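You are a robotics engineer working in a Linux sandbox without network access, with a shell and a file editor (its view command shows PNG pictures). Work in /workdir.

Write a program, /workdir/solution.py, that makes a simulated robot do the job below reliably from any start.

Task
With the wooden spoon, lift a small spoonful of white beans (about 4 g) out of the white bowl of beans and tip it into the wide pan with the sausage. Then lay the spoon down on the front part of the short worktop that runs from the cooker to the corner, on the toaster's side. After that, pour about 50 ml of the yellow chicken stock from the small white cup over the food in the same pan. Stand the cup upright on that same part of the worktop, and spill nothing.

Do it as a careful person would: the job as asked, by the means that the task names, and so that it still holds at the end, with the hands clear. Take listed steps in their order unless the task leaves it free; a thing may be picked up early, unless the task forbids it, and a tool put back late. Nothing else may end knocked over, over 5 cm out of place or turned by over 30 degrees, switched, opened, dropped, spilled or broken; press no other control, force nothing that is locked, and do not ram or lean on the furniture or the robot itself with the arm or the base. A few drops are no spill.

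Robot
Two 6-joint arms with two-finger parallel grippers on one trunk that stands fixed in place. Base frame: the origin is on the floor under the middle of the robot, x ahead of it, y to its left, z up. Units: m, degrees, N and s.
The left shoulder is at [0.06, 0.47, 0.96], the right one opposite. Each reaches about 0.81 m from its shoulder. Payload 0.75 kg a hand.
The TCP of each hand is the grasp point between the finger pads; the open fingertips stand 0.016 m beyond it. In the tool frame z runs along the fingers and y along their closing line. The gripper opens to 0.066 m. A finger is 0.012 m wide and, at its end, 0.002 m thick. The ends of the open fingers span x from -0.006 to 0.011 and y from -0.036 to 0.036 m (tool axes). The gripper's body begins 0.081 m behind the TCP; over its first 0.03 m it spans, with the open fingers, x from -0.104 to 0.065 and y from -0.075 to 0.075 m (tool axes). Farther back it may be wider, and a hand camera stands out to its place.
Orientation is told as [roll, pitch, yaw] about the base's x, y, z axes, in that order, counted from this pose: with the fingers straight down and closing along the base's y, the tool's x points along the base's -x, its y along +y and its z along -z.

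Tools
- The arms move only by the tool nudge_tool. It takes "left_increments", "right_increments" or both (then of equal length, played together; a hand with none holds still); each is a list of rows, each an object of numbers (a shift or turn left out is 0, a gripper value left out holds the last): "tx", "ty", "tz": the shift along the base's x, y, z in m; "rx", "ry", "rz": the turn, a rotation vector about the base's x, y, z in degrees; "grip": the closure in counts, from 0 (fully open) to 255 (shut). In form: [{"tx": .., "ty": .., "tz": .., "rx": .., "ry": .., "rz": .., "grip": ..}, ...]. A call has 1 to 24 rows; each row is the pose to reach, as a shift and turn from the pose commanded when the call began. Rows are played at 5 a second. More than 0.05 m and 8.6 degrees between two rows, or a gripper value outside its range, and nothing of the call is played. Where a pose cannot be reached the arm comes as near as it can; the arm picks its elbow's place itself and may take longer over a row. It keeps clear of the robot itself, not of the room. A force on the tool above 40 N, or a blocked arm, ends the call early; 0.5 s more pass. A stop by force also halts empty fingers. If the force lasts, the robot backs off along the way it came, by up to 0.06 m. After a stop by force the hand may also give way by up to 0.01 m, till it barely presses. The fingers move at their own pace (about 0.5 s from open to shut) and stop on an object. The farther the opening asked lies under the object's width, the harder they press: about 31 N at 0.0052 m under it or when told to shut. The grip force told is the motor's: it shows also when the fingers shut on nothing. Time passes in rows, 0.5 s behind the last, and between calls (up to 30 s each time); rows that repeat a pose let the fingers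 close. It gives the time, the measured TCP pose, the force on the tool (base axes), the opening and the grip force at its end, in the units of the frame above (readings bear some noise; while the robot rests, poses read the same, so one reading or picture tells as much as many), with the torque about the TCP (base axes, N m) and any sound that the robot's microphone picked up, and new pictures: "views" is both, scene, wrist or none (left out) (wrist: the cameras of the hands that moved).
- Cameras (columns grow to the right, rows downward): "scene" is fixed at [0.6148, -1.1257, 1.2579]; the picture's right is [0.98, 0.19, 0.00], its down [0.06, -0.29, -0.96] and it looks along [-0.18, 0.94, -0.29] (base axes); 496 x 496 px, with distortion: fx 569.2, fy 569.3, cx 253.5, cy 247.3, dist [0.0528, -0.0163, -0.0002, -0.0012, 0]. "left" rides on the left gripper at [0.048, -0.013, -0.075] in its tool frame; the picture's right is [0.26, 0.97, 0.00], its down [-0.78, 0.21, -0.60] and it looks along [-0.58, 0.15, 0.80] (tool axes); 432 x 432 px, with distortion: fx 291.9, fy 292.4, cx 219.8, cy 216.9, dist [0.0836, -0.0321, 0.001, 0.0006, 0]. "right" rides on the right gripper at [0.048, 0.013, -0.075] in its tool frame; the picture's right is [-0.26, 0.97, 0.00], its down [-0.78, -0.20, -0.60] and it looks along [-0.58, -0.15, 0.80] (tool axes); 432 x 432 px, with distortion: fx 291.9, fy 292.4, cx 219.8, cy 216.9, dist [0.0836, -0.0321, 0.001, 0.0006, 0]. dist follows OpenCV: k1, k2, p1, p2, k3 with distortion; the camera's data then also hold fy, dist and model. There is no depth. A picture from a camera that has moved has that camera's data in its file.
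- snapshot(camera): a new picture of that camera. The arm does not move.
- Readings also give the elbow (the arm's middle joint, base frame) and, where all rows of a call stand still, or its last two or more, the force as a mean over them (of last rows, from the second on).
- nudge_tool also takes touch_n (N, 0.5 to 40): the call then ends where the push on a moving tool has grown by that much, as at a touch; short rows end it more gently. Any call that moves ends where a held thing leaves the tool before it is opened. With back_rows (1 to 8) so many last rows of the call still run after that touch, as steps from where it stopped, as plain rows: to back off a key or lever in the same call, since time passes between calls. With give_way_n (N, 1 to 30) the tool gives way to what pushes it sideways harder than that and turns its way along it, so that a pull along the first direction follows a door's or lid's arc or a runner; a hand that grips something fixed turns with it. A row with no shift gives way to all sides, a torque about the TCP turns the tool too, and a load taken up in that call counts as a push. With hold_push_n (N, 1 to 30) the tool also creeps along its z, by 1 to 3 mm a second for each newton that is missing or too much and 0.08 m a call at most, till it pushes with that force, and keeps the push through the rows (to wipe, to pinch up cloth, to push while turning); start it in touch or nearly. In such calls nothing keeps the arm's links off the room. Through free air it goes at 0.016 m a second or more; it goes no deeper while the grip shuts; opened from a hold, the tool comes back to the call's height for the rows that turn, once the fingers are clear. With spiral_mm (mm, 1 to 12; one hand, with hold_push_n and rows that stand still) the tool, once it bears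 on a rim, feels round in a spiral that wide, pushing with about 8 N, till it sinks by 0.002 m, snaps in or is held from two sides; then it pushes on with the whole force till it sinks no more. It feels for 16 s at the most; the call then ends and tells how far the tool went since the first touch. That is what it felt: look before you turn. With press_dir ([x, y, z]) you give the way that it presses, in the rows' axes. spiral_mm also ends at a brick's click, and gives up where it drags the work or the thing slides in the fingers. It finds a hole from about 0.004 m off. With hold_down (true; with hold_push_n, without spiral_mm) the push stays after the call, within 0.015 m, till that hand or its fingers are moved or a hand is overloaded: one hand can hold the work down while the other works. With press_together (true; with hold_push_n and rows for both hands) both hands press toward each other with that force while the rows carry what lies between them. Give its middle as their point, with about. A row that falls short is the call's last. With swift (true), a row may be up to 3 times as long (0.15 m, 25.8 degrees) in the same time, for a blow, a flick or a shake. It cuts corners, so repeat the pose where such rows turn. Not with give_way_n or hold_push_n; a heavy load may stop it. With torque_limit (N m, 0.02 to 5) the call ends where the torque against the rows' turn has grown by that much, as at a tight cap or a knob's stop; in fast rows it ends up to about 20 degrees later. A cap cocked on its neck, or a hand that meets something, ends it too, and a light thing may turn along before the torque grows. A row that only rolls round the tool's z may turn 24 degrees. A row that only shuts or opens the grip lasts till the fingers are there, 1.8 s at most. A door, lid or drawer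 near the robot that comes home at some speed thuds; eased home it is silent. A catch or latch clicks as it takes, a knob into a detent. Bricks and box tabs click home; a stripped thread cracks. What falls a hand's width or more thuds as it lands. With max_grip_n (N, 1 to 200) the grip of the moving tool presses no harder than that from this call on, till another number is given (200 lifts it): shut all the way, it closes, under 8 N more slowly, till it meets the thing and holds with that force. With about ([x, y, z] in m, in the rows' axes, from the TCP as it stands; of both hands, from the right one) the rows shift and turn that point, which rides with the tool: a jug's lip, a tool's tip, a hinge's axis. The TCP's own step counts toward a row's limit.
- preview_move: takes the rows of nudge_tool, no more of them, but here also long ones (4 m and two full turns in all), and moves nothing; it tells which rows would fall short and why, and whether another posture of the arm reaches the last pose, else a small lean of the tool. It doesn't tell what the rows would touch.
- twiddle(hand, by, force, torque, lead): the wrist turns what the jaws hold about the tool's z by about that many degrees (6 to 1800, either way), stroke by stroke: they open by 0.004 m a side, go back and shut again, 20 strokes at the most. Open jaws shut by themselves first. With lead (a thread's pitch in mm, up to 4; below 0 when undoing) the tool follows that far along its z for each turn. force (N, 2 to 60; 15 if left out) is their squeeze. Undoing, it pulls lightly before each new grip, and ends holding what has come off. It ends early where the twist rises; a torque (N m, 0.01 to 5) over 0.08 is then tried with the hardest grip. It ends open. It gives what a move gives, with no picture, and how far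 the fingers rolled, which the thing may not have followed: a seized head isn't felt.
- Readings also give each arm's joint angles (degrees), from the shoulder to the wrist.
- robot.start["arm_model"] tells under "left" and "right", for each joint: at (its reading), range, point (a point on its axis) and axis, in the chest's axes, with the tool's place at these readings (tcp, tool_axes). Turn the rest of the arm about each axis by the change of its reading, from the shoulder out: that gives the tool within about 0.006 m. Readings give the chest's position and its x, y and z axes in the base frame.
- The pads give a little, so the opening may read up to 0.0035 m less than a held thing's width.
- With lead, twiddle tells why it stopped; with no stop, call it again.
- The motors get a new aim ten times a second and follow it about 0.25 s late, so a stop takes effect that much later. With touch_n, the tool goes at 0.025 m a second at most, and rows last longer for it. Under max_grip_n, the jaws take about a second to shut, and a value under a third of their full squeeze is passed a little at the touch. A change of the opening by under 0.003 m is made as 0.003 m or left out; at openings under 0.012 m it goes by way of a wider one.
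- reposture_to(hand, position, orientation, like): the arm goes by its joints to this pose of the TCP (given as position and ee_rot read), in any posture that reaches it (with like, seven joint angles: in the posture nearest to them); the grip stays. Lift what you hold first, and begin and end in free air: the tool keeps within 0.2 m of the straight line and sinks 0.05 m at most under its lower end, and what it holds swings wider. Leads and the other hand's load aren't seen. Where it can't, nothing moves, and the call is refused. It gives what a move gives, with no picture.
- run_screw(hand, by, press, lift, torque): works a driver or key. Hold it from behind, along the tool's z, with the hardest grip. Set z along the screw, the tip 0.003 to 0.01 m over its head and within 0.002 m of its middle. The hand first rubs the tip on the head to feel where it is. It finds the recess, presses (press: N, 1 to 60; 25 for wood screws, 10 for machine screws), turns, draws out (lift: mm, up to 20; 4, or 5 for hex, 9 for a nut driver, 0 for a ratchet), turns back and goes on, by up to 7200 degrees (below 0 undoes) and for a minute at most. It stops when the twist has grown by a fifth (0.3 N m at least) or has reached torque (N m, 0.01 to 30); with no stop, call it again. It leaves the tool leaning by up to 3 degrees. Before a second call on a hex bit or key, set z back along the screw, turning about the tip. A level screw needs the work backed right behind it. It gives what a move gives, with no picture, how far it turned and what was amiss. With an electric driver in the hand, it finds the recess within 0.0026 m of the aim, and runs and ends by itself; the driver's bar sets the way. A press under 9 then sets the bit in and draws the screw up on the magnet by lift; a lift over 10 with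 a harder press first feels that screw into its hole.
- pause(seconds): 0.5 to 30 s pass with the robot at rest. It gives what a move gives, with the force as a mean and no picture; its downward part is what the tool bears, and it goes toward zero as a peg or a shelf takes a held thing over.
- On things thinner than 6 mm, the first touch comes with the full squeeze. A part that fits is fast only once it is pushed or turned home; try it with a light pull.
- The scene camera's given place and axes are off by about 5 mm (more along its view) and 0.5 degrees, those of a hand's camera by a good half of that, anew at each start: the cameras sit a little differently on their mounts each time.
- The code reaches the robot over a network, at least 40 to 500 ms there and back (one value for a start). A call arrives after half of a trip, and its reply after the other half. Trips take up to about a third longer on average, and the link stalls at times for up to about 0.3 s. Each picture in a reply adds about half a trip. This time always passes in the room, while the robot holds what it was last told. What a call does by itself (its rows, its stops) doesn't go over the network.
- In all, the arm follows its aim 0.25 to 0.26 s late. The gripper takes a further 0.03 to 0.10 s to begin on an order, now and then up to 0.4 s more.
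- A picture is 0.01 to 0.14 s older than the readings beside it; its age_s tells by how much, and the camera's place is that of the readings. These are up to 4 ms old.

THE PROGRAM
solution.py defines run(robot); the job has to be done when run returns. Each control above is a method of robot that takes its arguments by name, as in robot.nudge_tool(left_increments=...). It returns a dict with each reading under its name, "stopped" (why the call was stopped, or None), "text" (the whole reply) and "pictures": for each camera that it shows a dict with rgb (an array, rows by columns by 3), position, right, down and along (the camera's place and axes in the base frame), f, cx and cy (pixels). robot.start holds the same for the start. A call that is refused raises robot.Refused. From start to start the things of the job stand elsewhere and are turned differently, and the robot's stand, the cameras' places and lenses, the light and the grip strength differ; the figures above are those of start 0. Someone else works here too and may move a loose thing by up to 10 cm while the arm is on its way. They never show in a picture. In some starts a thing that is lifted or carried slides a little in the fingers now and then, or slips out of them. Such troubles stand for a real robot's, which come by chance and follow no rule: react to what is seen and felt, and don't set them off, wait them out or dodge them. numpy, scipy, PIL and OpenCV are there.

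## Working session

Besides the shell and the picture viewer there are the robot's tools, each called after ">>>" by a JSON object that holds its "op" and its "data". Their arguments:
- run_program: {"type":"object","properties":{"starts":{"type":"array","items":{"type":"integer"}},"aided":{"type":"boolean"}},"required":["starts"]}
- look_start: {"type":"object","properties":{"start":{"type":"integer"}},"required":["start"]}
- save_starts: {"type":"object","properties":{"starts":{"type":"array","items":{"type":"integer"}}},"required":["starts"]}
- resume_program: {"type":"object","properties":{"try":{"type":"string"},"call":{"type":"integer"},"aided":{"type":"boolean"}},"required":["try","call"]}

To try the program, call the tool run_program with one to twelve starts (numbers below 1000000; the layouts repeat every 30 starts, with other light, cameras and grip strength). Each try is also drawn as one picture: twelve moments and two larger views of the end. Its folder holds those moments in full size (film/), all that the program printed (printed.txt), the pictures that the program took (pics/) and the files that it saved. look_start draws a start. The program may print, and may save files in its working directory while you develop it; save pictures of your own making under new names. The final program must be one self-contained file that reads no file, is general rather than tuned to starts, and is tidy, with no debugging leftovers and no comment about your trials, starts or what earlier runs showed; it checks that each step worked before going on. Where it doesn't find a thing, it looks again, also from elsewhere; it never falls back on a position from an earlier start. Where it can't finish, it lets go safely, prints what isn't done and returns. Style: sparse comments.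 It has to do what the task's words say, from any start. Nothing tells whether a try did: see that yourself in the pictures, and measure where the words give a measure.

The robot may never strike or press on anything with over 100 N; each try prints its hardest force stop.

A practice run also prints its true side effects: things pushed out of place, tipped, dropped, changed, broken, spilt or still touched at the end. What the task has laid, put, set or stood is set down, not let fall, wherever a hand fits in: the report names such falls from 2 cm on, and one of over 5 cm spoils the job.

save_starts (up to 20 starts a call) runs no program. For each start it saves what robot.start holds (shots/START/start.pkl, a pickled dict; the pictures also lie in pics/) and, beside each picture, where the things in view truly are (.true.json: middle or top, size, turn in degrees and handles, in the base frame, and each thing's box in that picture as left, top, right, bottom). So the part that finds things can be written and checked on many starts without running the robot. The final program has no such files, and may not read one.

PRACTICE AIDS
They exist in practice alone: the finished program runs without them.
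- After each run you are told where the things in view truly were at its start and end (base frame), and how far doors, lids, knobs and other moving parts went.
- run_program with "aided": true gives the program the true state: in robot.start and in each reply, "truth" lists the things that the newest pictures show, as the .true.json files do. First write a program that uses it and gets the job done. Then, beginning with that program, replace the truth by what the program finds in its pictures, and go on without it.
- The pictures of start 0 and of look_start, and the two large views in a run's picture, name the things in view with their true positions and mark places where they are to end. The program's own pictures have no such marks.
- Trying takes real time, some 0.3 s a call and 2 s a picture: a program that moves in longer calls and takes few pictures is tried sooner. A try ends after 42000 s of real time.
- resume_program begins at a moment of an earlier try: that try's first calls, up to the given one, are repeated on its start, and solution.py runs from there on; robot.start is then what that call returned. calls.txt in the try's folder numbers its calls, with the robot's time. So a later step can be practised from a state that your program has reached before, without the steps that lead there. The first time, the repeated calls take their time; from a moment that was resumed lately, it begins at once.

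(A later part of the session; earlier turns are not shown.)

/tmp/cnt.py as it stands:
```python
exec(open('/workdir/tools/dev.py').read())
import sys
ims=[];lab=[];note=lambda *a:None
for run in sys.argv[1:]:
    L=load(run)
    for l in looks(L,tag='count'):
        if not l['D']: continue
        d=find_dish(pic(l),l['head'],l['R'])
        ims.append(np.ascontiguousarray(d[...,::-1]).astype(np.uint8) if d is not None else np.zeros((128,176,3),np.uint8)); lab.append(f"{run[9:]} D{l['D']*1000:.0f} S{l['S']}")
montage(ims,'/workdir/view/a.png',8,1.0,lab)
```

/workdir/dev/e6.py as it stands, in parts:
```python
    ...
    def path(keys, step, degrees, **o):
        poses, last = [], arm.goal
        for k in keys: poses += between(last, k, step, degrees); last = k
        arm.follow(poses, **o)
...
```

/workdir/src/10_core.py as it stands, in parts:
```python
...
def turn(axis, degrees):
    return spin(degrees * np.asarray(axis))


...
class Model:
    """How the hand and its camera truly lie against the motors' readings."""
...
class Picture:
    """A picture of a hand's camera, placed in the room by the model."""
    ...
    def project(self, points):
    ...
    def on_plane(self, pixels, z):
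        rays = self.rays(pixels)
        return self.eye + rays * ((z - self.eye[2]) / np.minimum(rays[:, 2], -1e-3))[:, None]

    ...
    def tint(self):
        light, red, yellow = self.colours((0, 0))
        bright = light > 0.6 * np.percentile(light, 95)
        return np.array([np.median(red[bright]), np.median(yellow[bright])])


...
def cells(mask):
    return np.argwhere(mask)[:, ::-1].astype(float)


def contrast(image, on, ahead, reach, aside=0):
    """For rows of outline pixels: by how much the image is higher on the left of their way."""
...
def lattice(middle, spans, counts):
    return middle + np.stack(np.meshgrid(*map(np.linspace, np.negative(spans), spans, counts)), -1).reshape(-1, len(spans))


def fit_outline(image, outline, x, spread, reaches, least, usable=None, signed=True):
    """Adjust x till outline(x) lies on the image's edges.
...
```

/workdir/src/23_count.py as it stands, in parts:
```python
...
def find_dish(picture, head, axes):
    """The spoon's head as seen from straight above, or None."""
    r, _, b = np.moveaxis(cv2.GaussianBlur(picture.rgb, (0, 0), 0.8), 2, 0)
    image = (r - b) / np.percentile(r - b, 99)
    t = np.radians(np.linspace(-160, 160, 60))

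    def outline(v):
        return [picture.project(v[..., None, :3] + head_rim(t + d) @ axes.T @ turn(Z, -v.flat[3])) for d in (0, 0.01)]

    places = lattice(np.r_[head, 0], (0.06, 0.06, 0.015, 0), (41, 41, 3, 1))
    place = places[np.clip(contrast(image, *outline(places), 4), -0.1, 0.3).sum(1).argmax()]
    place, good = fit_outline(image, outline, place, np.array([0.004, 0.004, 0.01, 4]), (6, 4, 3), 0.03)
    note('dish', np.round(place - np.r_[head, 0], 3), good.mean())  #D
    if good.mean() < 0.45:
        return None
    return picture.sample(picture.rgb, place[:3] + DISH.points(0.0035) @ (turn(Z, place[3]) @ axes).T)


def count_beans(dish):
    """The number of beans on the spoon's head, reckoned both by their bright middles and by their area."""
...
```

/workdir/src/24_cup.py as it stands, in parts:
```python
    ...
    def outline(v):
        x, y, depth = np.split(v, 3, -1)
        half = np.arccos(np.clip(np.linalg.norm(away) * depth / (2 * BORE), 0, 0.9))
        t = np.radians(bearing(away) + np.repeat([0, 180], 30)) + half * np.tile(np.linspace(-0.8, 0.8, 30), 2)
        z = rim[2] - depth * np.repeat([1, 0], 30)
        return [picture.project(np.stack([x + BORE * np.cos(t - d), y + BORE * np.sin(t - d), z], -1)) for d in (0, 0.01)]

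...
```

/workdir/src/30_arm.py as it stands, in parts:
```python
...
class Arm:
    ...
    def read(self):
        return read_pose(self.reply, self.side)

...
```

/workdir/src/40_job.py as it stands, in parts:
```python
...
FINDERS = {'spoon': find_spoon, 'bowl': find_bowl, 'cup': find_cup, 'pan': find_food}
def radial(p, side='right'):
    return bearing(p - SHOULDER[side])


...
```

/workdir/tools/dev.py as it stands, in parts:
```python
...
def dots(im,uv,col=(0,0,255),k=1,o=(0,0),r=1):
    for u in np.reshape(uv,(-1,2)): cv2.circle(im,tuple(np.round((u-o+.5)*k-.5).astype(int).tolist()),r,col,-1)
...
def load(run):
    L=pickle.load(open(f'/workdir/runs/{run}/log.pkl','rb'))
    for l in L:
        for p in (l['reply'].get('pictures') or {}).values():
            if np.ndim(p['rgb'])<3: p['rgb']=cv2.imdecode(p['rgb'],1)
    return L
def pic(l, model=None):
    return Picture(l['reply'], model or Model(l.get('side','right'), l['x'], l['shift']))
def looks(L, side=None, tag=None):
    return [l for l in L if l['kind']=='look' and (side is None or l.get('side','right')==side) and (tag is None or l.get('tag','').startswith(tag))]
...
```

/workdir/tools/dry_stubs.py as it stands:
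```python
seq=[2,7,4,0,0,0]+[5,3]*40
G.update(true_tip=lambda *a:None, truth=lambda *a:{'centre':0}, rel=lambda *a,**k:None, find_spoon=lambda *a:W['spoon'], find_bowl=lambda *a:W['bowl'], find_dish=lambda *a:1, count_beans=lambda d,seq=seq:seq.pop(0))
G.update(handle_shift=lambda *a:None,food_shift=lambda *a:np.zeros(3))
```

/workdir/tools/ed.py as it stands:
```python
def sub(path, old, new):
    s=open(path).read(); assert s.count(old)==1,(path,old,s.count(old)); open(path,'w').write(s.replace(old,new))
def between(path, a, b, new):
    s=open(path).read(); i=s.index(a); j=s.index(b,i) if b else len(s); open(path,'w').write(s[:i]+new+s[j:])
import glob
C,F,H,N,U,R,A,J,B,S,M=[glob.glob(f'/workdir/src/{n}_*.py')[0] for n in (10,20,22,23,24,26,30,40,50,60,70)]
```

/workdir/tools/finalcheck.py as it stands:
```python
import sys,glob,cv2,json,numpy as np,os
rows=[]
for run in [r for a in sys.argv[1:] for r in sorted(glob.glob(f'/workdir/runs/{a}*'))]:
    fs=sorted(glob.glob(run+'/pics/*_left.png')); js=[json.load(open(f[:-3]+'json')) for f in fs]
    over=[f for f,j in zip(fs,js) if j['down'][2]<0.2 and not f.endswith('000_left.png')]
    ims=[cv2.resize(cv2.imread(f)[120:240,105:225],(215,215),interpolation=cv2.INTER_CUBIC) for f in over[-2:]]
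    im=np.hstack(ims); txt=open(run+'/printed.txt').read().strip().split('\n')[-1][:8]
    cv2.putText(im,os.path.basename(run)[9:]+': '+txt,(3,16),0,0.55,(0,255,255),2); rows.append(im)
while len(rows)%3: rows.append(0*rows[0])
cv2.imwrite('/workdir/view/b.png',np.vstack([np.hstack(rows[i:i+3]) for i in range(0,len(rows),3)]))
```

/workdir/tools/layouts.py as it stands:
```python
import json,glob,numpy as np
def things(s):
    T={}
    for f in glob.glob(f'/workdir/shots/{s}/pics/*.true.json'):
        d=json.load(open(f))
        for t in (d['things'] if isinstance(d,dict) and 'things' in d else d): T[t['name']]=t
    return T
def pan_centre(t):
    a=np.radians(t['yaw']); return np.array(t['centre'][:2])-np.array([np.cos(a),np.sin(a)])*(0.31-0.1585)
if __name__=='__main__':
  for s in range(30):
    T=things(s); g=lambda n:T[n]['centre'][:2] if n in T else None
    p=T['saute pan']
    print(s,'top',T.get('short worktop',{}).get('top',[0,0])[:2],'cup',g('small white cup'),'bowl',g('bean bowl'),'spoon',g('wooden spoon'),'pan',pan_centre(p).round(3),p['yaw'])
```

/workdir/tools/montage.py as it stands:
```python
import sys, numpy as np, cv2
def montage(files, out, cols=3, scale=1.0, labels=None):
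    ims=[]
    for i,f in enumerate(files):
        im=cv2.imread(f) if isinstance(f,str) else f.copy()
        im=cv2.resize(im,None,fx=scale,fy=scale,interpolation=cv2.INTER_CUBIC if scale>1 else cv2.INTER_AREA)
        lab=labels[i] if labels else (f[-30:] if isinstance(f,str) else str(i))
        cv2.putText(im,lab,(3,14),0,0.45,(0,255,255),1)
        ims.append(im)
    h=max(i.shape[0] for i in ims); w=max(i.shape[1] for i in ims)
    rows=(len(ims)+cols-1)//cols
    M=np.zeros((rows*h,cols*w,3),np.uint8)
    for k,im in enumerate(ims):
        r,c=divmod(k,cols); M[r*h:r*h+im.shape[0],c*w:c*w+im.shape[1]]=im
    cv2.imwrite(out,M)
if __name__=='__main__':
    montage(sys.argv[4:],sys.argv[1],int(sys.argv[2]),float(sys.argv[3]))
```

View /workdir/view/b.png

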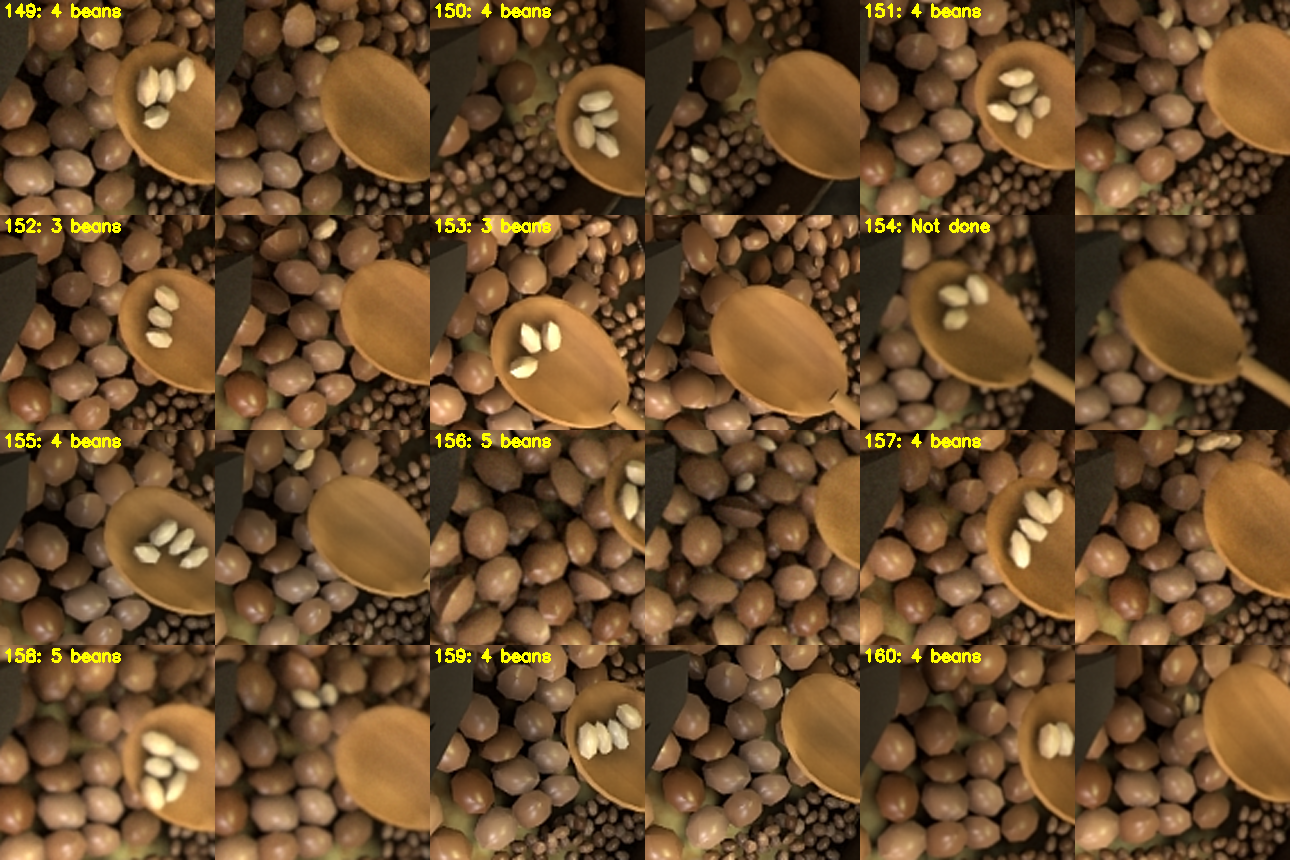

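```bash
cd /workdir && sed -i 's/\[120:240,105:225\]/[105:265,125:285]/' tools/finalcheck.py && python3 tools/finalcheck.py 035_start156 035_start160 035_start158 && cat tools/dev.py tools/cnt.py dev/cuponly.py
```

```text
import sys,pickle,time,glob,json,os
sys.path.insert(0,'/workdir/tools')
for f in sorted(glob.glob('/workdir/src/*.py')): exec(compile(open(f).read(),f,'exec'))
from montage import montage
np.set_printoptions(suppress=True,linewidth=200,precision=3)
def bgr(P): return np.ascontiguousarray(P.rgb[...,::-1].astype(np.uint8))
def dots(im,uv,col=(0,0,255),k=1,o=(0,0),r=1):
    for u in np.reshape(uv,(-1,2)): cv2.circle(im,tuple(np.round((u-o+.5)*k-.5).astype(int).tolist()),r,col,-1)
note=print
def load(run):
    L=pickle.load(open(f'/workdir/runs/{run}/log.pkl','rb'))
    for l in L:
        for p in (l['reply'].get('pictures') or {}).values():
            if np.ndim(p['rgb'])<3: p['rgb']=cv2.imdecode(p['rgb'],1)
    return L
def pic(l, model=None):
    return Picture(l['reply'], model or Model(l.get('side','right'), l['x'], l['shift']))
def looks(L, side=None, tag=None):
    return [l for l in L if l['kind']=='look' and (side is None or l.get('side','right')==side) and (tag is None or l.get('tag','').startswith(tag))]
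def true_of(l, name):
    return next((t for t in l['reply'].get('truth',[]) if t['name']==name), None)
exec(open('/workdir/tools/dev.py').read())
import sys
ims=[];lab=[];N=[];note=lambda *a:N.append(a)
mode=sys.argv[1]
for run in sys.argv[2:]:
    if not os.path.exists(f'/workdir/runs/{run}/log.pkl'): continue
    L=load(run); got=[]
    for l in looks(L,tag='count'):
        d=find_dish(pic(l),l['head'],l['R'])
        if d is None: got.append((cv2.resize(bgr(pic(l)),(176,128)),run[9:]+' none',9)); continue
        c=count_beans(d); im=np.ascontiguousarray(np.clip(d[...,::-1]*235/np.percentile(d,99.7),0,255)).astype(np.uint8); b,m=count_beans.masks
        if 'm' in mode: im[b&~shrink(b,3)]=(255,0,0)
        dots(im,cells(m),r=1)
        got.append((im,f"{run[9:]} {N[-1][1]}/{N[-1][2]}={c:.1f}",c))
    if 'z' not in mode: got=[g for g in got if g[2]>0.3]
    if 'l' in mode: got=got[-1:]
    ims+=[g[0] for g in got]; lab+=[g[1] for g in got]
montage(ims,'/workdir/view/a.png',min(8,len(ims)),1.0,lab)
V['dry'] = 1
def run(robot):
    cook = Cook(robot); cook.survey(); broth = Stock(cook)
    persist(cook.arm, broth.serve)
    cook.arm.rise(); cook.arm.go_home()
```

View /workdir/view/b.png

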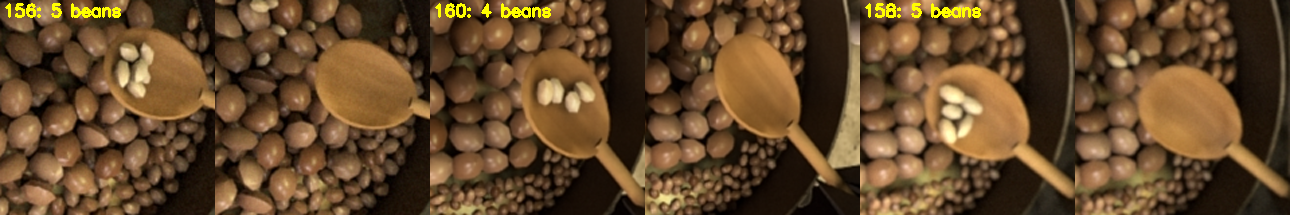

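```bash
cd /workdir && cat > /tmp/sv.py <<'EOF'
exec(open('/workdir/tools/dev.py').read())
note=lambda *a:None
for run in sorted(glob.glob('/workdir/runs/03[012]_*')):
    if not os.path.exists(run+'/log.pkl'): continue
    L=load(os.path.basename(run))
    later=[l for l in looks(L,'right') if l.get('tag')!='survey'][0]
    m=Model('right',later['x'],later['shift'])
    P=[Picture(L[0]['reply'],m)]+[pic(l,m) for l in looks(L,tag='survey')]
    t=P[0].tint()
    s={n:''.join('x' if FINDERS[n](p,t) is not None else '.' for p in P) for n in ('cup','spoon','bowl')}
    print(os.path.basename(run),s,flush=True)
EOF
OMP_NUM_THREADS=1 timeout 550 python3 /tmp/sv.py
```

```text
030_start120 {'cup': 'xxx.x.xx', 'spoon': 'x.xxx.xx', 'bowl': '.xxxx...'}
030_start121 {'cup': 'x..x....', 'spoon': 'xxxx..xx', 'bowl': 'xxxxxxx.'}
030_start122 {'cup': 'xx...xxx', 'spoon': 'xxxx..xx', 'bowl': '..xxx...'}
030_start135 {'cup': 'xxxx.xxx', 'spoon': 'xx.x.xx.', 'bowl': 'xxxxxx..'}
030_start136 {'cup': 'xxx.x...', 'spoon': 'x.xxx.xx', 'bowl': 'xxxxxx..'}
030_start143 {'cup': 'xxx.x.x.', 'spoon': '..xxx.xx', 'bowl': '..xxx...'}
030_start145 {'cup': 'xx.....x', 'spoon': 'x.xxx.xx', 'bowl': 'xxxxxx..'}
030_start148 {'cup': 'x.....xx', 'spoon': 'xxxxxxx.', 'bowl': 'xxxxxx..'}
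031_start123 {'cup': 'x..x....', 'spoon': 'xx.x..xx', 'bowl': '.xxxxxx.'}
031_start124 {'cup': 'xx.....x', 'spoon': '.xxxx.x.', 'bowl': 'xxxxxx..'}
031_start125 {'cup': 'xxxxxxxx', 'spoon': 'xxxx..xx', 'bowl': 'xxxxx...'}
031_start126 {'cup': 'x......x', 'spoon': '.xxx..xx', 'bowl': 'xxxxxxx.'}
031_start127 {'cup': 'xx......', 'spoon': 'xxxx..x.', 'bowl': 'xxxxx...'}
031_start128 {'cup': 'x...x..x', 'spoon': 'xxxxx.x.', 'bowl': 'xxxxxxx.'}
031_start129 {'cup': 'xxxxxxxx', 'spoon': 'xxxxx.x.', 'bowl': 'xxxxxx..'}
031_start130 {'cup': 'x.......', 'spoon': 'x..x..xx', 'bowl': 'xxx.xx..'}
031_start131 {'cup': '.......x', 'spoon': 'xxxx..xx', 'bowl': 'xxxxxxx.'}
031_start132 {'cup': 'x....xx.', 'spoon': 'xx.x..xx', 'bowl': '.xxxxxx.'}
031_start133 {'cup': 'xx.....x', 'spoon': 'xx.x..xx', 'bowl': 'xxxxx...'}
031_start143 {'cup': 'xxx.x.x.', 'spoon': '..xxx.xx', 'bowl': '..xxx...'}
032_start124 {'cup': 'xx.....x', 'spoon': '.xxxx.x.', 'bowl': 'xxxxxx..'}
032_start132 {'cup': 'x....xx.', 'spoon': 'xx.x..xx', 'bowl': '.xxxxx..'}
032_start134 {'cup': 'xxxxx.x.', 'spoon': 'xxxxxxxx', 'bowl': '.xxxxx..'}
032_start137 {'cup': 'xxx.x..x', 'spoon': 'xxxx..xx', 'bowl': 'xxxxxx..'}
032_start138 {'cup': 'xxx.x..x', 'spoon': 'xxxxxxx.', 'bowl': 'xxxxxx..'}
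032_start139 {'cup': 'xx....xx', 'spoon': 'x.xxx.xx', 'bowl': 'xxxxxx..'}
032_start140 {'cup': 'xx.....x', 'spoon': 'x.xxx.xx', 'bowl': '.xxxxx..'}
032_start141 {'cup': 'xxx.xxxx', 'spoon': 'xxxxx.xx', 'bowl': 'xxxxxx..'}
032_start142 {'cup': 'xx......', 'spoon': 'xxxxxxx.', 'bowl': 'xxxxxx..'}
032_start144 {'cup': 'x..xx..x', 'spoon': 'xxxx..xx', 'bowl': 'xxxxxxx.'}
032_start146 {'cup': 'xx.x.xxx', 'spoon': 'xxxx..xx', 'bowl': 'xxxxxxx.'}
032_start147 {'cup': 'xx...x.x', 'spoon': 'xxxx..xx', 'bowl': 'xxxxxx..'}
```

```bash
cd /workdir && python3 tools/brief.py 030 031 032 | cut -c1-220; cat tools/dry.py
```

```text
030_start120 83min {dry:0} R D0s30=3 D5s30=3 R D10s30=3 D15s30=6 s35=6 D10s30=3 TIP LAID pour71off87 49.6ml
030_start121 78min {dry:0} R D0s30=2 D8s30=2 D17s30=2 D25s30=4 TIP LAID pour73off15 50.9ml
030_start122 83min {dry:0} R D0s30=4 TIP LAID pour68off10 52.7ml
030_start135 91min {dry:0} R D0s30=3 D5s30=0 R D15s30=6 s35=0 D10s30=7 D2s30=5 TIP LAID pour69off92 50.1ml
030_start136 63min {dry:0} R D0s30=4 TIP LAID pour73off92 48.4ml
030_start143 62min {dry:0} <50 stopped in row 8  left the too> <77 stopped in row 5  left the too> R D0s30=1 R <278 RESET> R R D10s30=3 R R D15s30=5 R D13s30=7 R <550 there is no free way to carry > R <580 RESET> <606 st
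030_start145 79min {dry:0} R D0s30=5 s35=5 D-2s30=3 D3s30=5 s35=3 D2s30=3 TIP LAID pour72off102 52.1ml
030_start148 84min {dry:0} R D0s30=5 s35=5 R <130 RESET> R D-2s30=0 <189 RESET> R R D8s30=4 TIP LAID pour69off0 52.0ml
031_start123 136min {dry:0} R D0s30=1 D10s30=0 D20s30=2 R D28s30=6 s35=3 TIP LAID pour72off20 49.9ml
031_start124 136min {dry:0} <38 stopped in row 6  left the too> <60 stopped in row 3 (right hand):> R D0s30=4 TIP LAID pour68off0 46.9ml
031_start125 135min {dry:0} R D0s30=0 D10s30=4 TIP LAID pour71off10 50.6ml
031_start126 131min {dry:0} R D0s30=3 D5s30=2 R D13s30=6 s35=5 D8s30=5 TIP LAID pour69off5 49.2ml
031_start127 149min {dry:0} R D0s30=3 D5s30=0 D15s30=2 D23s30=3 TIP LAID pour71off5 49.9ml
031_start128 130min {dry:0} R D0s30=5 s35=5 D-2s30=4 TIP LAID pour68off0 54.2ml
031_start129 122min {dry:0} R D0s30=6 s35=4 TIP LAID pour68off75 47.3ml
031_start130 149min {dry:0} R D0s30=5 s35=5 D-2s30=3 D3s30=5 s35=3 D2s30=2 D10s30=4 TIP LAID pour68off0 48.9ml
031_start131 150min {dry:0} R D0s30=6 s35=5 D-5s30=5 s35=5 D-7s30=3 D-2s30=2 D7s30=2 R D15s30=6 s35=3 TIP LAID pour71off0 50.0ml
031_start132 21min {dry:0} R D0s30=3 D5s30=4 TIP LAID pour69off82 <175 the cup is not to be seen [('s> <200 the cup is not to be seen [('s> <224 the cup is not to be seen [('s> <248 the cup is not to be seen [('s> <272 t
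031_start133 146min {dry:0} R D0s30=4 TIP LAID pour73off15 48.9ml
031_start143 145min {dry:0} R D0s30=2 D8s30=0 D18s30=4 TIP LAID pour71off97 47.9ml
032_start124 154min {dry:0} R D0s30=0 D10s30=5 s35=5 D8s30=3 D13s30=1 D23s30=2 D32s30=1 <184 RESET> R D42s30=4 TIP LAID pour68off0 49.5ml
032_start132 153min {dry:0} R D0s30=0 D10s30=0 D20s30=6 R D15s30=4 TIP LAID pour71off87 53.8ml
032_start134 138min {dry:0} R D0s30=3 D5s30=4 TIP LAID pour72off10 52.5ml
032_start137 154min {dry:0} <38 stopped in row 9  left the too> R <90 RESET> <116 stopped in row 5  left the too> R D0s30=4 TIP LAID pour70off0 54.7ml
032_start138 162min {dry:0} R D0s30=5 s35=0 D-2s30=1 D8s30=6 s35=5 R D3s30=8 D-7s30=2 <209 RESET> R D2s30=4 TIP LAID pour73off20 50.2ml
032_start139 150min {dry:0} <41 stopped in row 5  left the too> R D0s30=3 D5s30=0 D15s30=6 s35=0 D10s30=4 TIP LAID pour69off92 49.4ml
032_start140 158min {dry:0} R D0s30=2 D8s30=2 D17s30=6 s35=0 R D12s30=3 TIP LAID pour74off0 52.4ml
032_start141 199min {dry:0} R D0s30=0 D10s30=4 TIP LAID <127 stopped in row 19  left the to> pour76off0 51.3ml
032_start142 151min {dry:0} R D0s30=3 D5s30=0 D15s30=6 s35=3 D10s30=2 D18s30=1 D28s30=5 TIP LAID pour72off0 46.8ml
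032_start144 141min {dry:0} R D0s30=0 D10s30=2 R D18s30=7 D10s30=5 TIP LAID pour73off102 56.0ml
032_start146 136min {dry:0} R D0s30=5 s35=4 TIP LAID pour68off0 48.8ml
032_start147 138min {dry:0} R D0s30=5 s35=4 TIP LAID pour70off25 51.0ml
"""dry.py [-m] LAYOUTS : run solution.py against a kinematic mock, perception stubbed by the truth"""
import sys, os, io, re, traceback, pickle, multiprocessing as mp
sys.path.insert(0,'/workdir/tools')
from layouts import things
import numpy as np
def one(arg):
    s, seed = arg
    os.makedirs(f'/tmp/dry/{s}_{seed}',exist_ok=True); os.chdir(f'/tmp/dry/{s}_{seed}')
    G={'__name__':'sol'}; exec(compile(open('/workdir/solution.py').read().replace('run = debugged(run)',''),'solution.py','exec'),G)
    import cv2; cv2.setNumThreads(1)
    g=type('g',(),{k:staticmethod(v) if callable(v) and not isinstance(v,type) else v for k,v in G.items() if not k.startswith('__')})
    T=things(s); rng=np.random.default_rng(seed*100+s); TOP=g.TOP
    start=pickle.load(open(f'/workdir/shots/{s}/start.pkl','rb'))
    sp=T['wooden spoon']; c=np.array(sp['centre']); way=g.unit((c-sp['handles'][0])*[1,1,0])
    p=T['saute pan']; c2=np.array(p['centre']); d=g.unit((np.array(p['handles'][0])-c2)*[1,1,0])
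    ph=T.get('phone'); front=(T['short worktop']['top'][0]-0.17) if 'short worktop' in T else (0.35 if s in(16,19) else 0.30); side=(T['short worktop']['top'][1]+0.255) if 'short worktop' in T else -0.135
    W=dict(spoon=(g.at_height(c+way*0.1255,TOP+0.011),way),bowl=g.at_height(T['bean bowl']['centre'],TOP),cup=g.at_height(T['small white cup']['centre'],TOP),pan=g.at_height(c2-d*0.111,0.944))
    def room(skip=None):
        r=g.Room(front,side)
        for k,v in W.items(): setattr(r,k,None if k==skip else v)
        return r
    if seed:
        k=['spoon','bowl','cup','pan'][seed%4]
        for _ in range(500):
            sh=g.level(rng.uniform(0,360))*rng.uniform(0.04,0.1)
            if k=='spoon': new=(W[k][0]+sh,way); pts=new[0]+np.vstack([np.outer(np.linspace(-.29,.03,20),way),g.ring(np.zeros(3),0.026,8)])
            else: new=W[k]+sh; pts=g.ring(new,{'bowl':.073,'cup':.025,'pan':.157}[k],24)
            if k=='pan':
                if new[1]-0.157>side and new[0]-0.157>front-0.03: W[k]=new; break
            elif room(k).sunk(np.vstack([pts,g.middle(new)]),0.008)<=0 and pts[:,0].min()>front and pts[:,1].max()<side: W[k]=new; break
    off=np.r_[rng.normal(0,[.5,.6,2.5,1,2.5]),0,0,rng.normal(0,[.003,.002,.003,.004])]
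    class Robot:
        class Refused(Exception): pass
        def __init__(s): s.start=start; s.r={k:v for k,v in start.items()}; s.worst=(-1,None); s.rows=0; s.calls=0; s.held=None
        def nudge_tool(s,**k):
            side='right' if 'right_increments' in k else 'left'; rows=k[side+'_increments']; assert 1<=len(rows)<=24
            p0,R0=g.read_pose(s.r,side); last=np.zeros(6); s.r=dict(s.r); s.calls+=1
            for r in rows:
                v=np.array([r[n] for n in('tx','ty','tz','rx','ry','rz')]); s.rows+=1
                assert np.linalg.norm((v-last)[:3])<=0.05 and np.linalg.norm(g.rotvec(g.spin(v[3:])@g.spin(last[3:]).T))<=8.6,'row too long'; last=v
                if 'grip' in r:
                    w=0.066*(1-r['grip']/255); tp=M[side].true(p0,R0)[0]
                    if r['grip']>230 and side=='right':
                        s.held=s.held or ('cup' if g.apart(tp,W['cup'])<0.03 else 'spoon'); w=0.043 if s.held=='cup' else 0.006 if tp[2]>0.95 else 0.009
                    elif side=='right' and s.held and (w>0.03 or s.held=='cup'):
                        if s.held=='cup': W['cup']=g.at_height(g.placed(M[side].true(p0,R0),g.GRIP_POINT),TOP)
                        else: R=M[side].true(p0,R0)[1]; wy=g.unit(-R[:,0]*[1,1,0]); W['spoon']=(g.at_height(tp+wy*0.11,TOP+0.011),wy)
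                        s.held=None
                    s.r[side+'_width']=w
                pose=M[side].true(p0+v[:3],g.spin(v[3:])@R0)
                if s.held=='cup' and side=='right' and abs(pose[1][2,1])>0.3: S['poured']=True
                sk=room(s.held).sunk(g.placed(pose,g.hand_shape(s.r[side+'_width'])),0.0,['spoon'] if pose[0][2]<0.945 else ['bowl'] if g.apart(pose[0],W['bowl'])<0.045 else [])
                if sk>s.worst[0]: s.worst=(round(float(sk),3),[f.name for f in traceback.extract_stack() if f.filename=='solution.py'][1:-1])
            s.r[side+'_position']=(p0+v[:3]).tolist(); s.r[side+'_ee_rot']=g.Rotation.from_matrix(g.spin(v[3:])@R0@g.DOWN.T).as_euler('xyz',degrees=True).tolist()
            s.r.update(stopped=None,text='',truth=[]); return s.r
        def snapshot(s,camera):
            s.calls+=1; p,R=g.read_pose(s.r,camera); p0,R0=g.read_pose(start,camera); l=dict(start['pictures'][camera]); D=R@R0.T
            l['position']=p+D@(np.array(l['position'])-p0)
            for k in('right','down','along'): l[k]=D@l[k]
            return {'pictures':{camera:l}}
        def pause(s,seconds): return s.r
    M={'right':g.Model('right',off),'left':g.Model('left')}; S={}; R=Robot()
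    def visible(P,pt): u=P.project(pt); return (u>15).all() and (u<417).all()
    for k in W: G['FINDERS'][k]=lambda P,t,k=k: W[k] if visible(P,g.middle(W[k])) else None
    G.update(calibrate_joints=lambda *a:(M['right'],8),calibrate_fingers=lambda p,m:m,find_edges=lambda *a:(front,side),
        headroom=lambda *a:0.049 if S.get('poured') else 0.015, fit_china=lambda P,gs,shape,*a:(W['cup' if shape is G['CUP_SHAPE'] else 'bowl'],0.8),
        fit_hold=lambda P,h,*a:(np.array(h,float),0.7),fit_seat=lambda P,t,h,*a:(np.array(h,float),0.7),bean_level=lambda *a:0.955,find_food=lambda *a:W['pan'],log=lambda *a,**k:None,tag=lambda *a,**k:None,print=lambda *a,**k:print(*a,**k) if k else out.append(' '.join(map(str,a))))
    if os.path.exists('/workdir/tools/dry_stubs.py'): exec(open('/workdir/tools/dry_stubs.py').read(),{**globals(),**locals()})
    G['note']('WORLD',{k:np.round((g.middle(v) if k!='spoon' else v[0])[:2]-[front,side],3).tolist() for k,v in W.items()},round(front,3),round(side,3))
    out=[]; G['FRICTION'][:]=0
    try: G['run'](R); res='ok'
    except Exception as e: res=repr(e)+' '+str([(f.name,f.lineno) for f in traceback.extract_tb(e.__traceback__)][2:])
    notes=open('notes.txt').read() if os.path.exists('notes.txt') else ''
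    return s,seed,res,R.worst,R.rows,R.calls,notes,out
if __name__=='__main__':
    seeds=eval(sys.argv[2]) if len(sys.argv)>2 else [0]; pat=sys.argv[3] if len(sys.argv)>3 else None
    with mp.Pool() as pool: Rs=pool.map(one,[(s,k) for k in seeds for s in eval(sys.argv[1])],1)
    bad=0; groups={}
    for s,seed,res,worst,rows,calls,notes,out in Rs:
        extra=[re.sub(r'np.float64\(([^)]*)\)',r'\1',l) for l in notes.split('\n') if pat and re.search(pat,l)]
        extra=[re.sub(r'(\.\d{3})\d+',r'\1',l[l.index(']')+2:]) for l in extra]
        extra=list(dict.fromkeys(extra))
        fail=res!='ok' or worst[0]>0 or any('not done' in o.lower() for o in out); bad+=fail
        if fail or extra: groups.setdefault(' '.join(map(str,[res[:250],worst if worst[0]>0 else '',[o[:200] for o in out if 'not done' in o.lower()] or '',*extra])),[]).append(f'{s}' + (f'.{seed}' if seed else ''))
    for k,v in list(groups.items())[:32]: print(','.join(v),k)
    print(len(Rs),'runs',bad,'bad; rows',np.mean([r[4] for r in Rs]).round(),'calls',np.mean([r[5] for r in Rs]).round())
```

```bash
cd /workdir && cat > tools/dishes.py <<'EOF'
exec(open('/workdir/tools/dev.py').read())
note=lambda *a:None
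class Shot(Picture):
    def __init__(s,f):
        s.lens=j=json.load(open(f[:-3]+'json')); s.rgb=cv2.imread(f)[...,::-1].astype(np.float32)
        s.eye=np.array(j['position']); s.axes=Rotation.from_matrix(np.array([j['right'],j['down'],j['along']]).T).as_matrix()
if __name__=='__main__':
    path='/workdir/sets/dishes.pkl'; D=pickle.load(open(path,'rb')) if os.path.exists(path) else {}
    for run in [r for a in sys.argv[1:] for r in sorted(glob.glob(f'/workdir/runs/{a}*'))]:
        for f in sorted(glob.glob(run+'/pics/*_left.png'))[1:]:
            key=os.path.basename(run).replace('_start','/')+'/'+os.path.basename(f)[:3]
            P=Shot(f)
            if P.lens['down'][2]>0.2 or key in D: continue
            head=P.on_plane([[215,180]],1.04)[0]
            D[key]=find_dish(P,head,turn(Z,radial(head)))
    pickle.dump(D,open(path,'wb')); print(len(D),sum(d is None for d in D.values()))
EOF
OMP_NUM_THREADS=1 python3 tools/dishes.py 030 031 032 035 && cat > /tmp/dl.py <<'EOF'
exec(open('/workdir/tools/dev.py').read())
N=[];note=lambda *a:N.append(a)
D=pickle.load(open('/workdir/sets/dishes.pkl','rb')); rows=[]
for k,d in D.items():
    if d is None: continue
    c=count_beans(d)
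    if 2.6<c<5.7:
        im=np.ascontiguousarray(np.clip(d[...,::-1]*235/np.percentile(d,99.7),0,255)).astype(np.uint8); dots(im,cells(count_beans.masks[1]),r=1)
        rows.append((c,im[4:-4,36:-8],f"{N[-1][1]}/{N[-1][2]}",k))
rows.sort(key=lambda r:r[0]); print(len(rows))
pickle.dump([r[3] for r in rows],open('/tmp/order.pkl','wb'))
montage([r[1] for r in rows[:70]],'/workdir/view/a.png',10,1.0,[f'{i}: {r[2]}' for i,r in enumerate(rows[:70])])
montage([r[1] for r in rows[70:]],'/workdir/view/b.png',10,1.0,[f'{i+70}: {r[2]}' for i,r in enumerate(rows[70:])])
EOF
python3 /tmp/dl.py
```

```text
225 0
100
```

View /workdir/view/a.png

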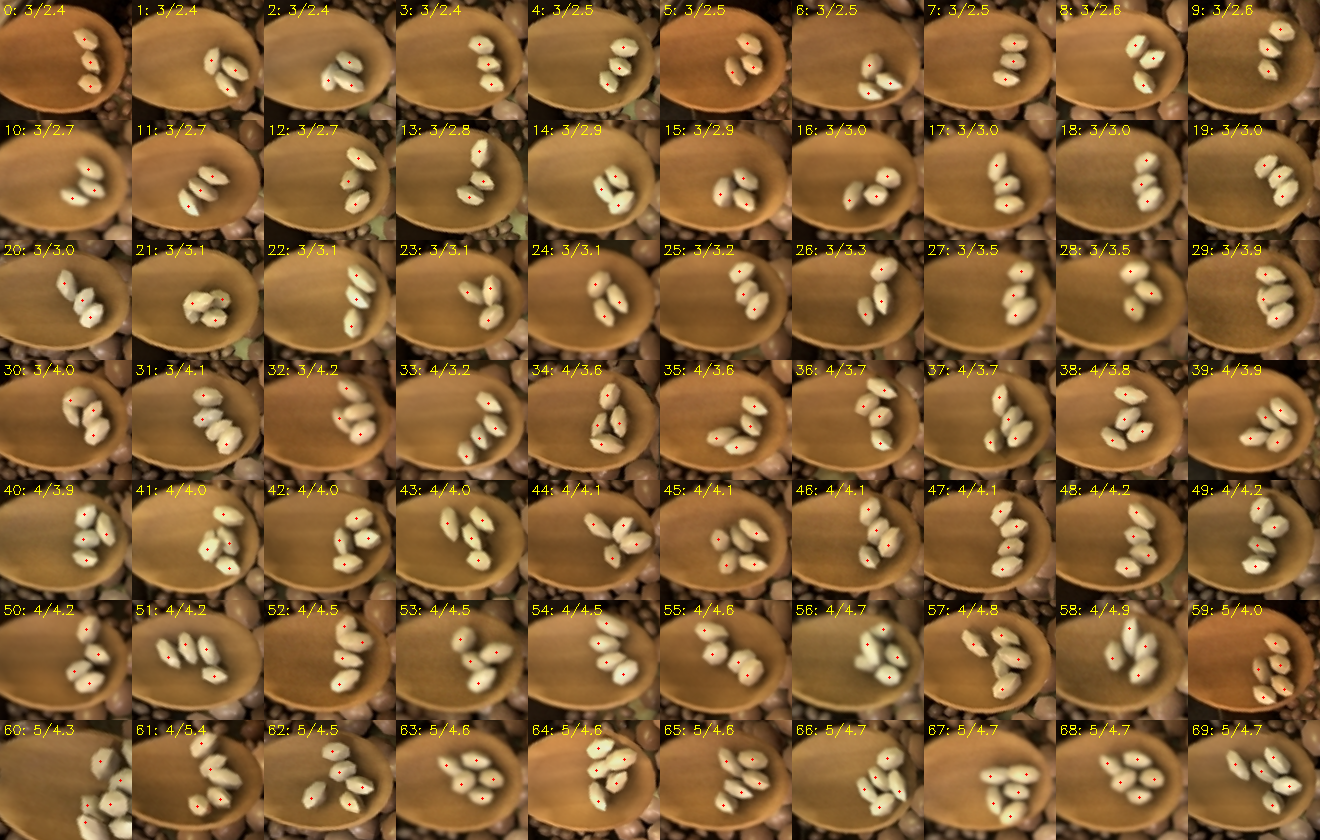

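View /workdir/view/b.png

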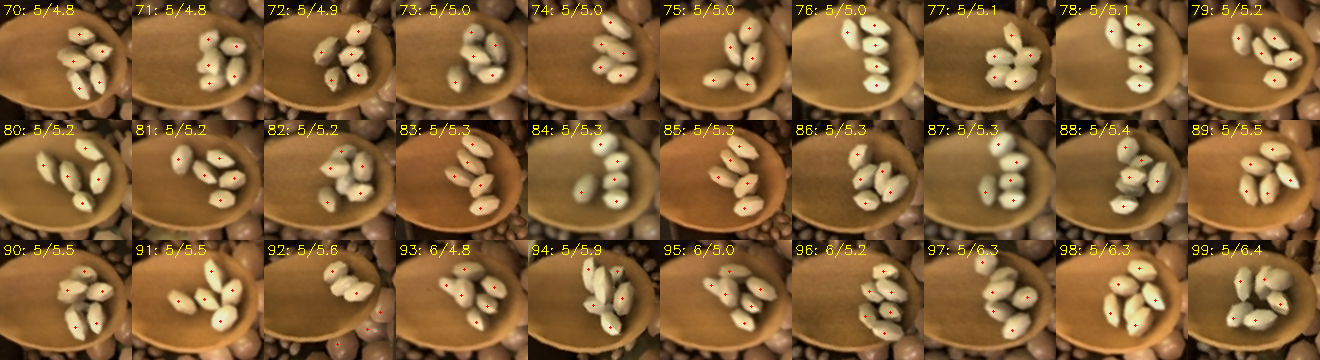

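```bash
cd /workdir && cat > /tmp/d2.py <<'EOF'
__name__='x'
exec(open('/workdir/tools/dishes.py').read())
note=print
o=pickle.load(open('/tmp/order.pkl','rb')); ims=[];lab=[]
for i in (60,92):
    r,s,n=o[i].split('/'); f=f'/workdir/runs/{r}_start{s}/pics/{n}_left.png'; P=Shot(f); print(o[i])
    head=P.on_plane([[215,180]],1.04)[0]; find_dish(P,head,turn(Z,radial(head))); im=bgr(P); dots(im,P.project(head),r=3)
    if r!='035':
        L=load(f'{r}_start{s}')
        l=min(looks(L,tag='count'),key=lambda l:np.abs(l['reply']['pictures']['left']['rgb']-P.rgb).mean())
        print(head,l['head']); d=find_dish(pic(l),l['head'],l['R']); count_beans(d); dots(im,pic(l).project(l['head']),(0,255,0),r=3)
    ims.append(im); lab.append(o[i])
montage(ims,'/workdir/view/a.png',2,1.0,lab)
EOF
python3 /tmp/d2.py; cat runs/03[012]*/notes.txt | grep "] dish" | sed 's/.*dish//; s/[][]//g' | python3 -c "
import sys,numpy as np
a=np.array([[float(x) for x in l.split()] for l in sys.stdin]); np.set_printoptions(suppress=True,precision=3); print(np.percentile(a,[0,2,10,50,90,98,100],axis=0))"
```

```text
031/126/186
dish [-0.002 -0.055 -0.02  -6.735] 0.4666666666666667
[0.363 0.043 1.04 ] [0.36  0.054 1.039]
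dish [ 0.003 -0.056 -0.01  -5.313] 0.48333333333333334
beans 5 4.9
032/124/148
dish [-0.004  0.029 -0.014  0.601] 0.5333333333333333
[ 0.421 -0.035  1.04 ] [ 0.419 -0.031  1.043]
dish [-0.002  0.025 -0.017  0.635] 0.5666666666666667
beans 5 5.6
[[ -0.016  -0.057  -0.033 -11.355   0.5  ]
 [ -0.012  -0.02   -0.031 -10.674   0.667]
 [ -0.007  -0.013  -0.013  -4.488   0.767]
 [ -0.001   0.003   0.001   1.318   0.967]
 [  0.012   0.013   0.02    7.222   1.   ]
 [  0.023   0.019   0.029  10.85    1.   ]
 [  0.024   0.024   0.031  16.572   1.   ]]
```

View /workdir/view/a.png

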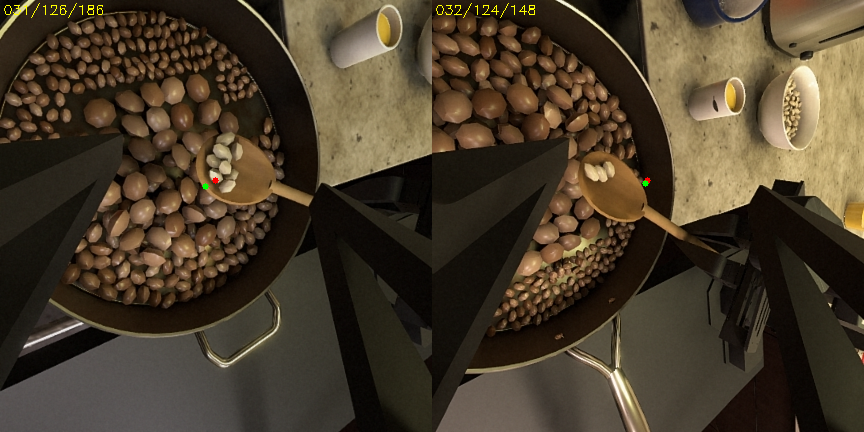

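```bash
cd /workdir && cat > /tmp/e2.py <<'EOF'
exec(open('tools/ed.py').read())
between(N, "    places = lattice(np.r_[head, 0]", "    note('dish'", """    def fit(yaw):
        places = lattice(np.r_[head, yaw], (0.06, 0.06, 0.025, 0), (41, 41, 4, 1))
        on, ahead = outline(places)
        inside = cv2.remap(image, (0.7 * on + 0.3 * on.mean(1, keepdims=True)).astype(np.float32), None, cv2.INTER_LINEAR)
        place = places[(np.clip(contrast(image, on, ahead, 3), -0.1, 0.3) + 0.2 * inside).sum(1).argmax()]
        place, good = fit_outline(image, outline, place, np.array([0.004, 0.004, 0.01, 4]), (6, 4, 3), 0.03)
        return place, good.mean()

    place, seen = max(map(fit, (0, -10, 10)), key=lambda found: found[1])
""")
sub(N, "3), good.mean())  #D", "3), seen)  #D")
sub(N, "    if good.mean() < 0.45:\n", "    if seen < 0.6:\n")
EOF
python3 /tmp/e2.py; cat > /tmp/d3.py <<'EOF'
__name__='x'
exec(open('/workdir/tools/dishes.py').read())
N=[];note=lambda *a:N.append(a)
D=pickle.load(open('/workdir/sets/dishes.pkl','rb')); R=[]; t0=time.time()
for k in D:
    r,s,n=k.split('/'); P=Shot(f'/workdir/runs/{r}_start{s}/pics/{n}_left.png')
    head=P.on_plane([[208,184]],1.04)[0]; d=find_dish(P,head,turn(Z,radial(head))); seen=N[-1][2]
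    R.append((seen,k,d,count_beans(D[k]),None if d is None else count_beans(d),P))
print((time.time()-t0)/len(D),np.percentile([r[0] for r in R],[0,1,2,5,10,25,50]))
R.sort(key=lambda r:r[0])
sel=R[:14]+[r for r in R[14:] if round(r[3])!=round(r[4])][:14]
ims=[cv2.resize(bgr(r[5]),(176,128)) if r[2] is None else np.ascontiguousarray(np.clip(r[2][...,::-1]*235/np.percentile(r[2],99.7),0,255)).astype(np.uint8) for r in sel]
montage(ims,'/workdir/view/a.png',7,1.0,[f'{r[1][4:7]} {r[0]:.2f} {r[3]:.1f}>{r[4] or 0:.1f}' for r in sel])
EOF
OMP_NUM_THREADS=1 python3 /tmp/d3.py
```

```text
Traceback (most recent call last):
  File "/tmp/d3.py", line 6, in <module>
    r,s,n=k.split('/'); P=Shot(f'/workdir/runs/{r}_start{s}/pics/{n}_left.png')
                          ~~~~^^^^^^^^^^^^^^^^^^^^^^^^^^^^^^^^^^^^^^^^^^^^^^^^^
  File "<string>", line 5, in __init__
FileNotFoundError: [Errno 2] No such file or directory: '/workdir/runs/030_start143/pics/150_left.json'
```

View /workdir/view/a.png

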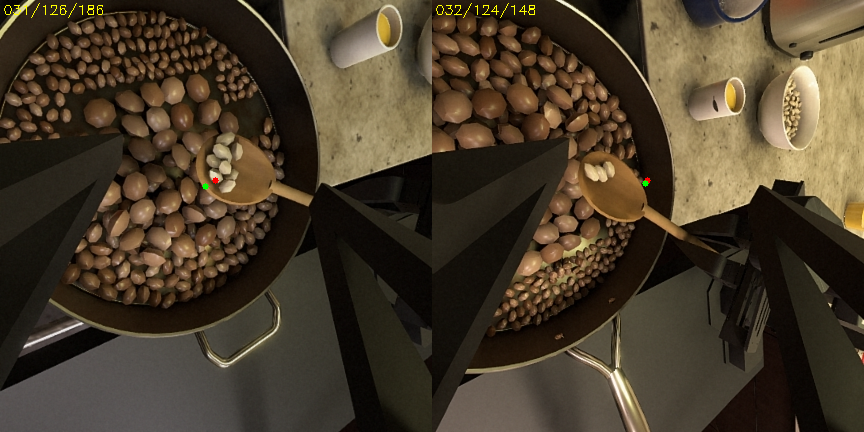

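```bash
cd /workdir && sed -i "s|    r,s,n=k.split('/'); P=Shot(f'/workdir/runs/{r}_start{s}/pics/{n}_left.png')|    r,s,n=k.split('/'); P=Shot(sorted(glob.glob(f'/workdir/runs/{r}_start{s}/pics/{n}*_left.png'))[-1])|" /tmp/d3.py && OMP_NUM_THREADS=1 python3 /tmp/d3.py
```

```text
0.2722010570102268 [0.667 0.671 0.699 0.753 0.823 0.933 0.967]
```

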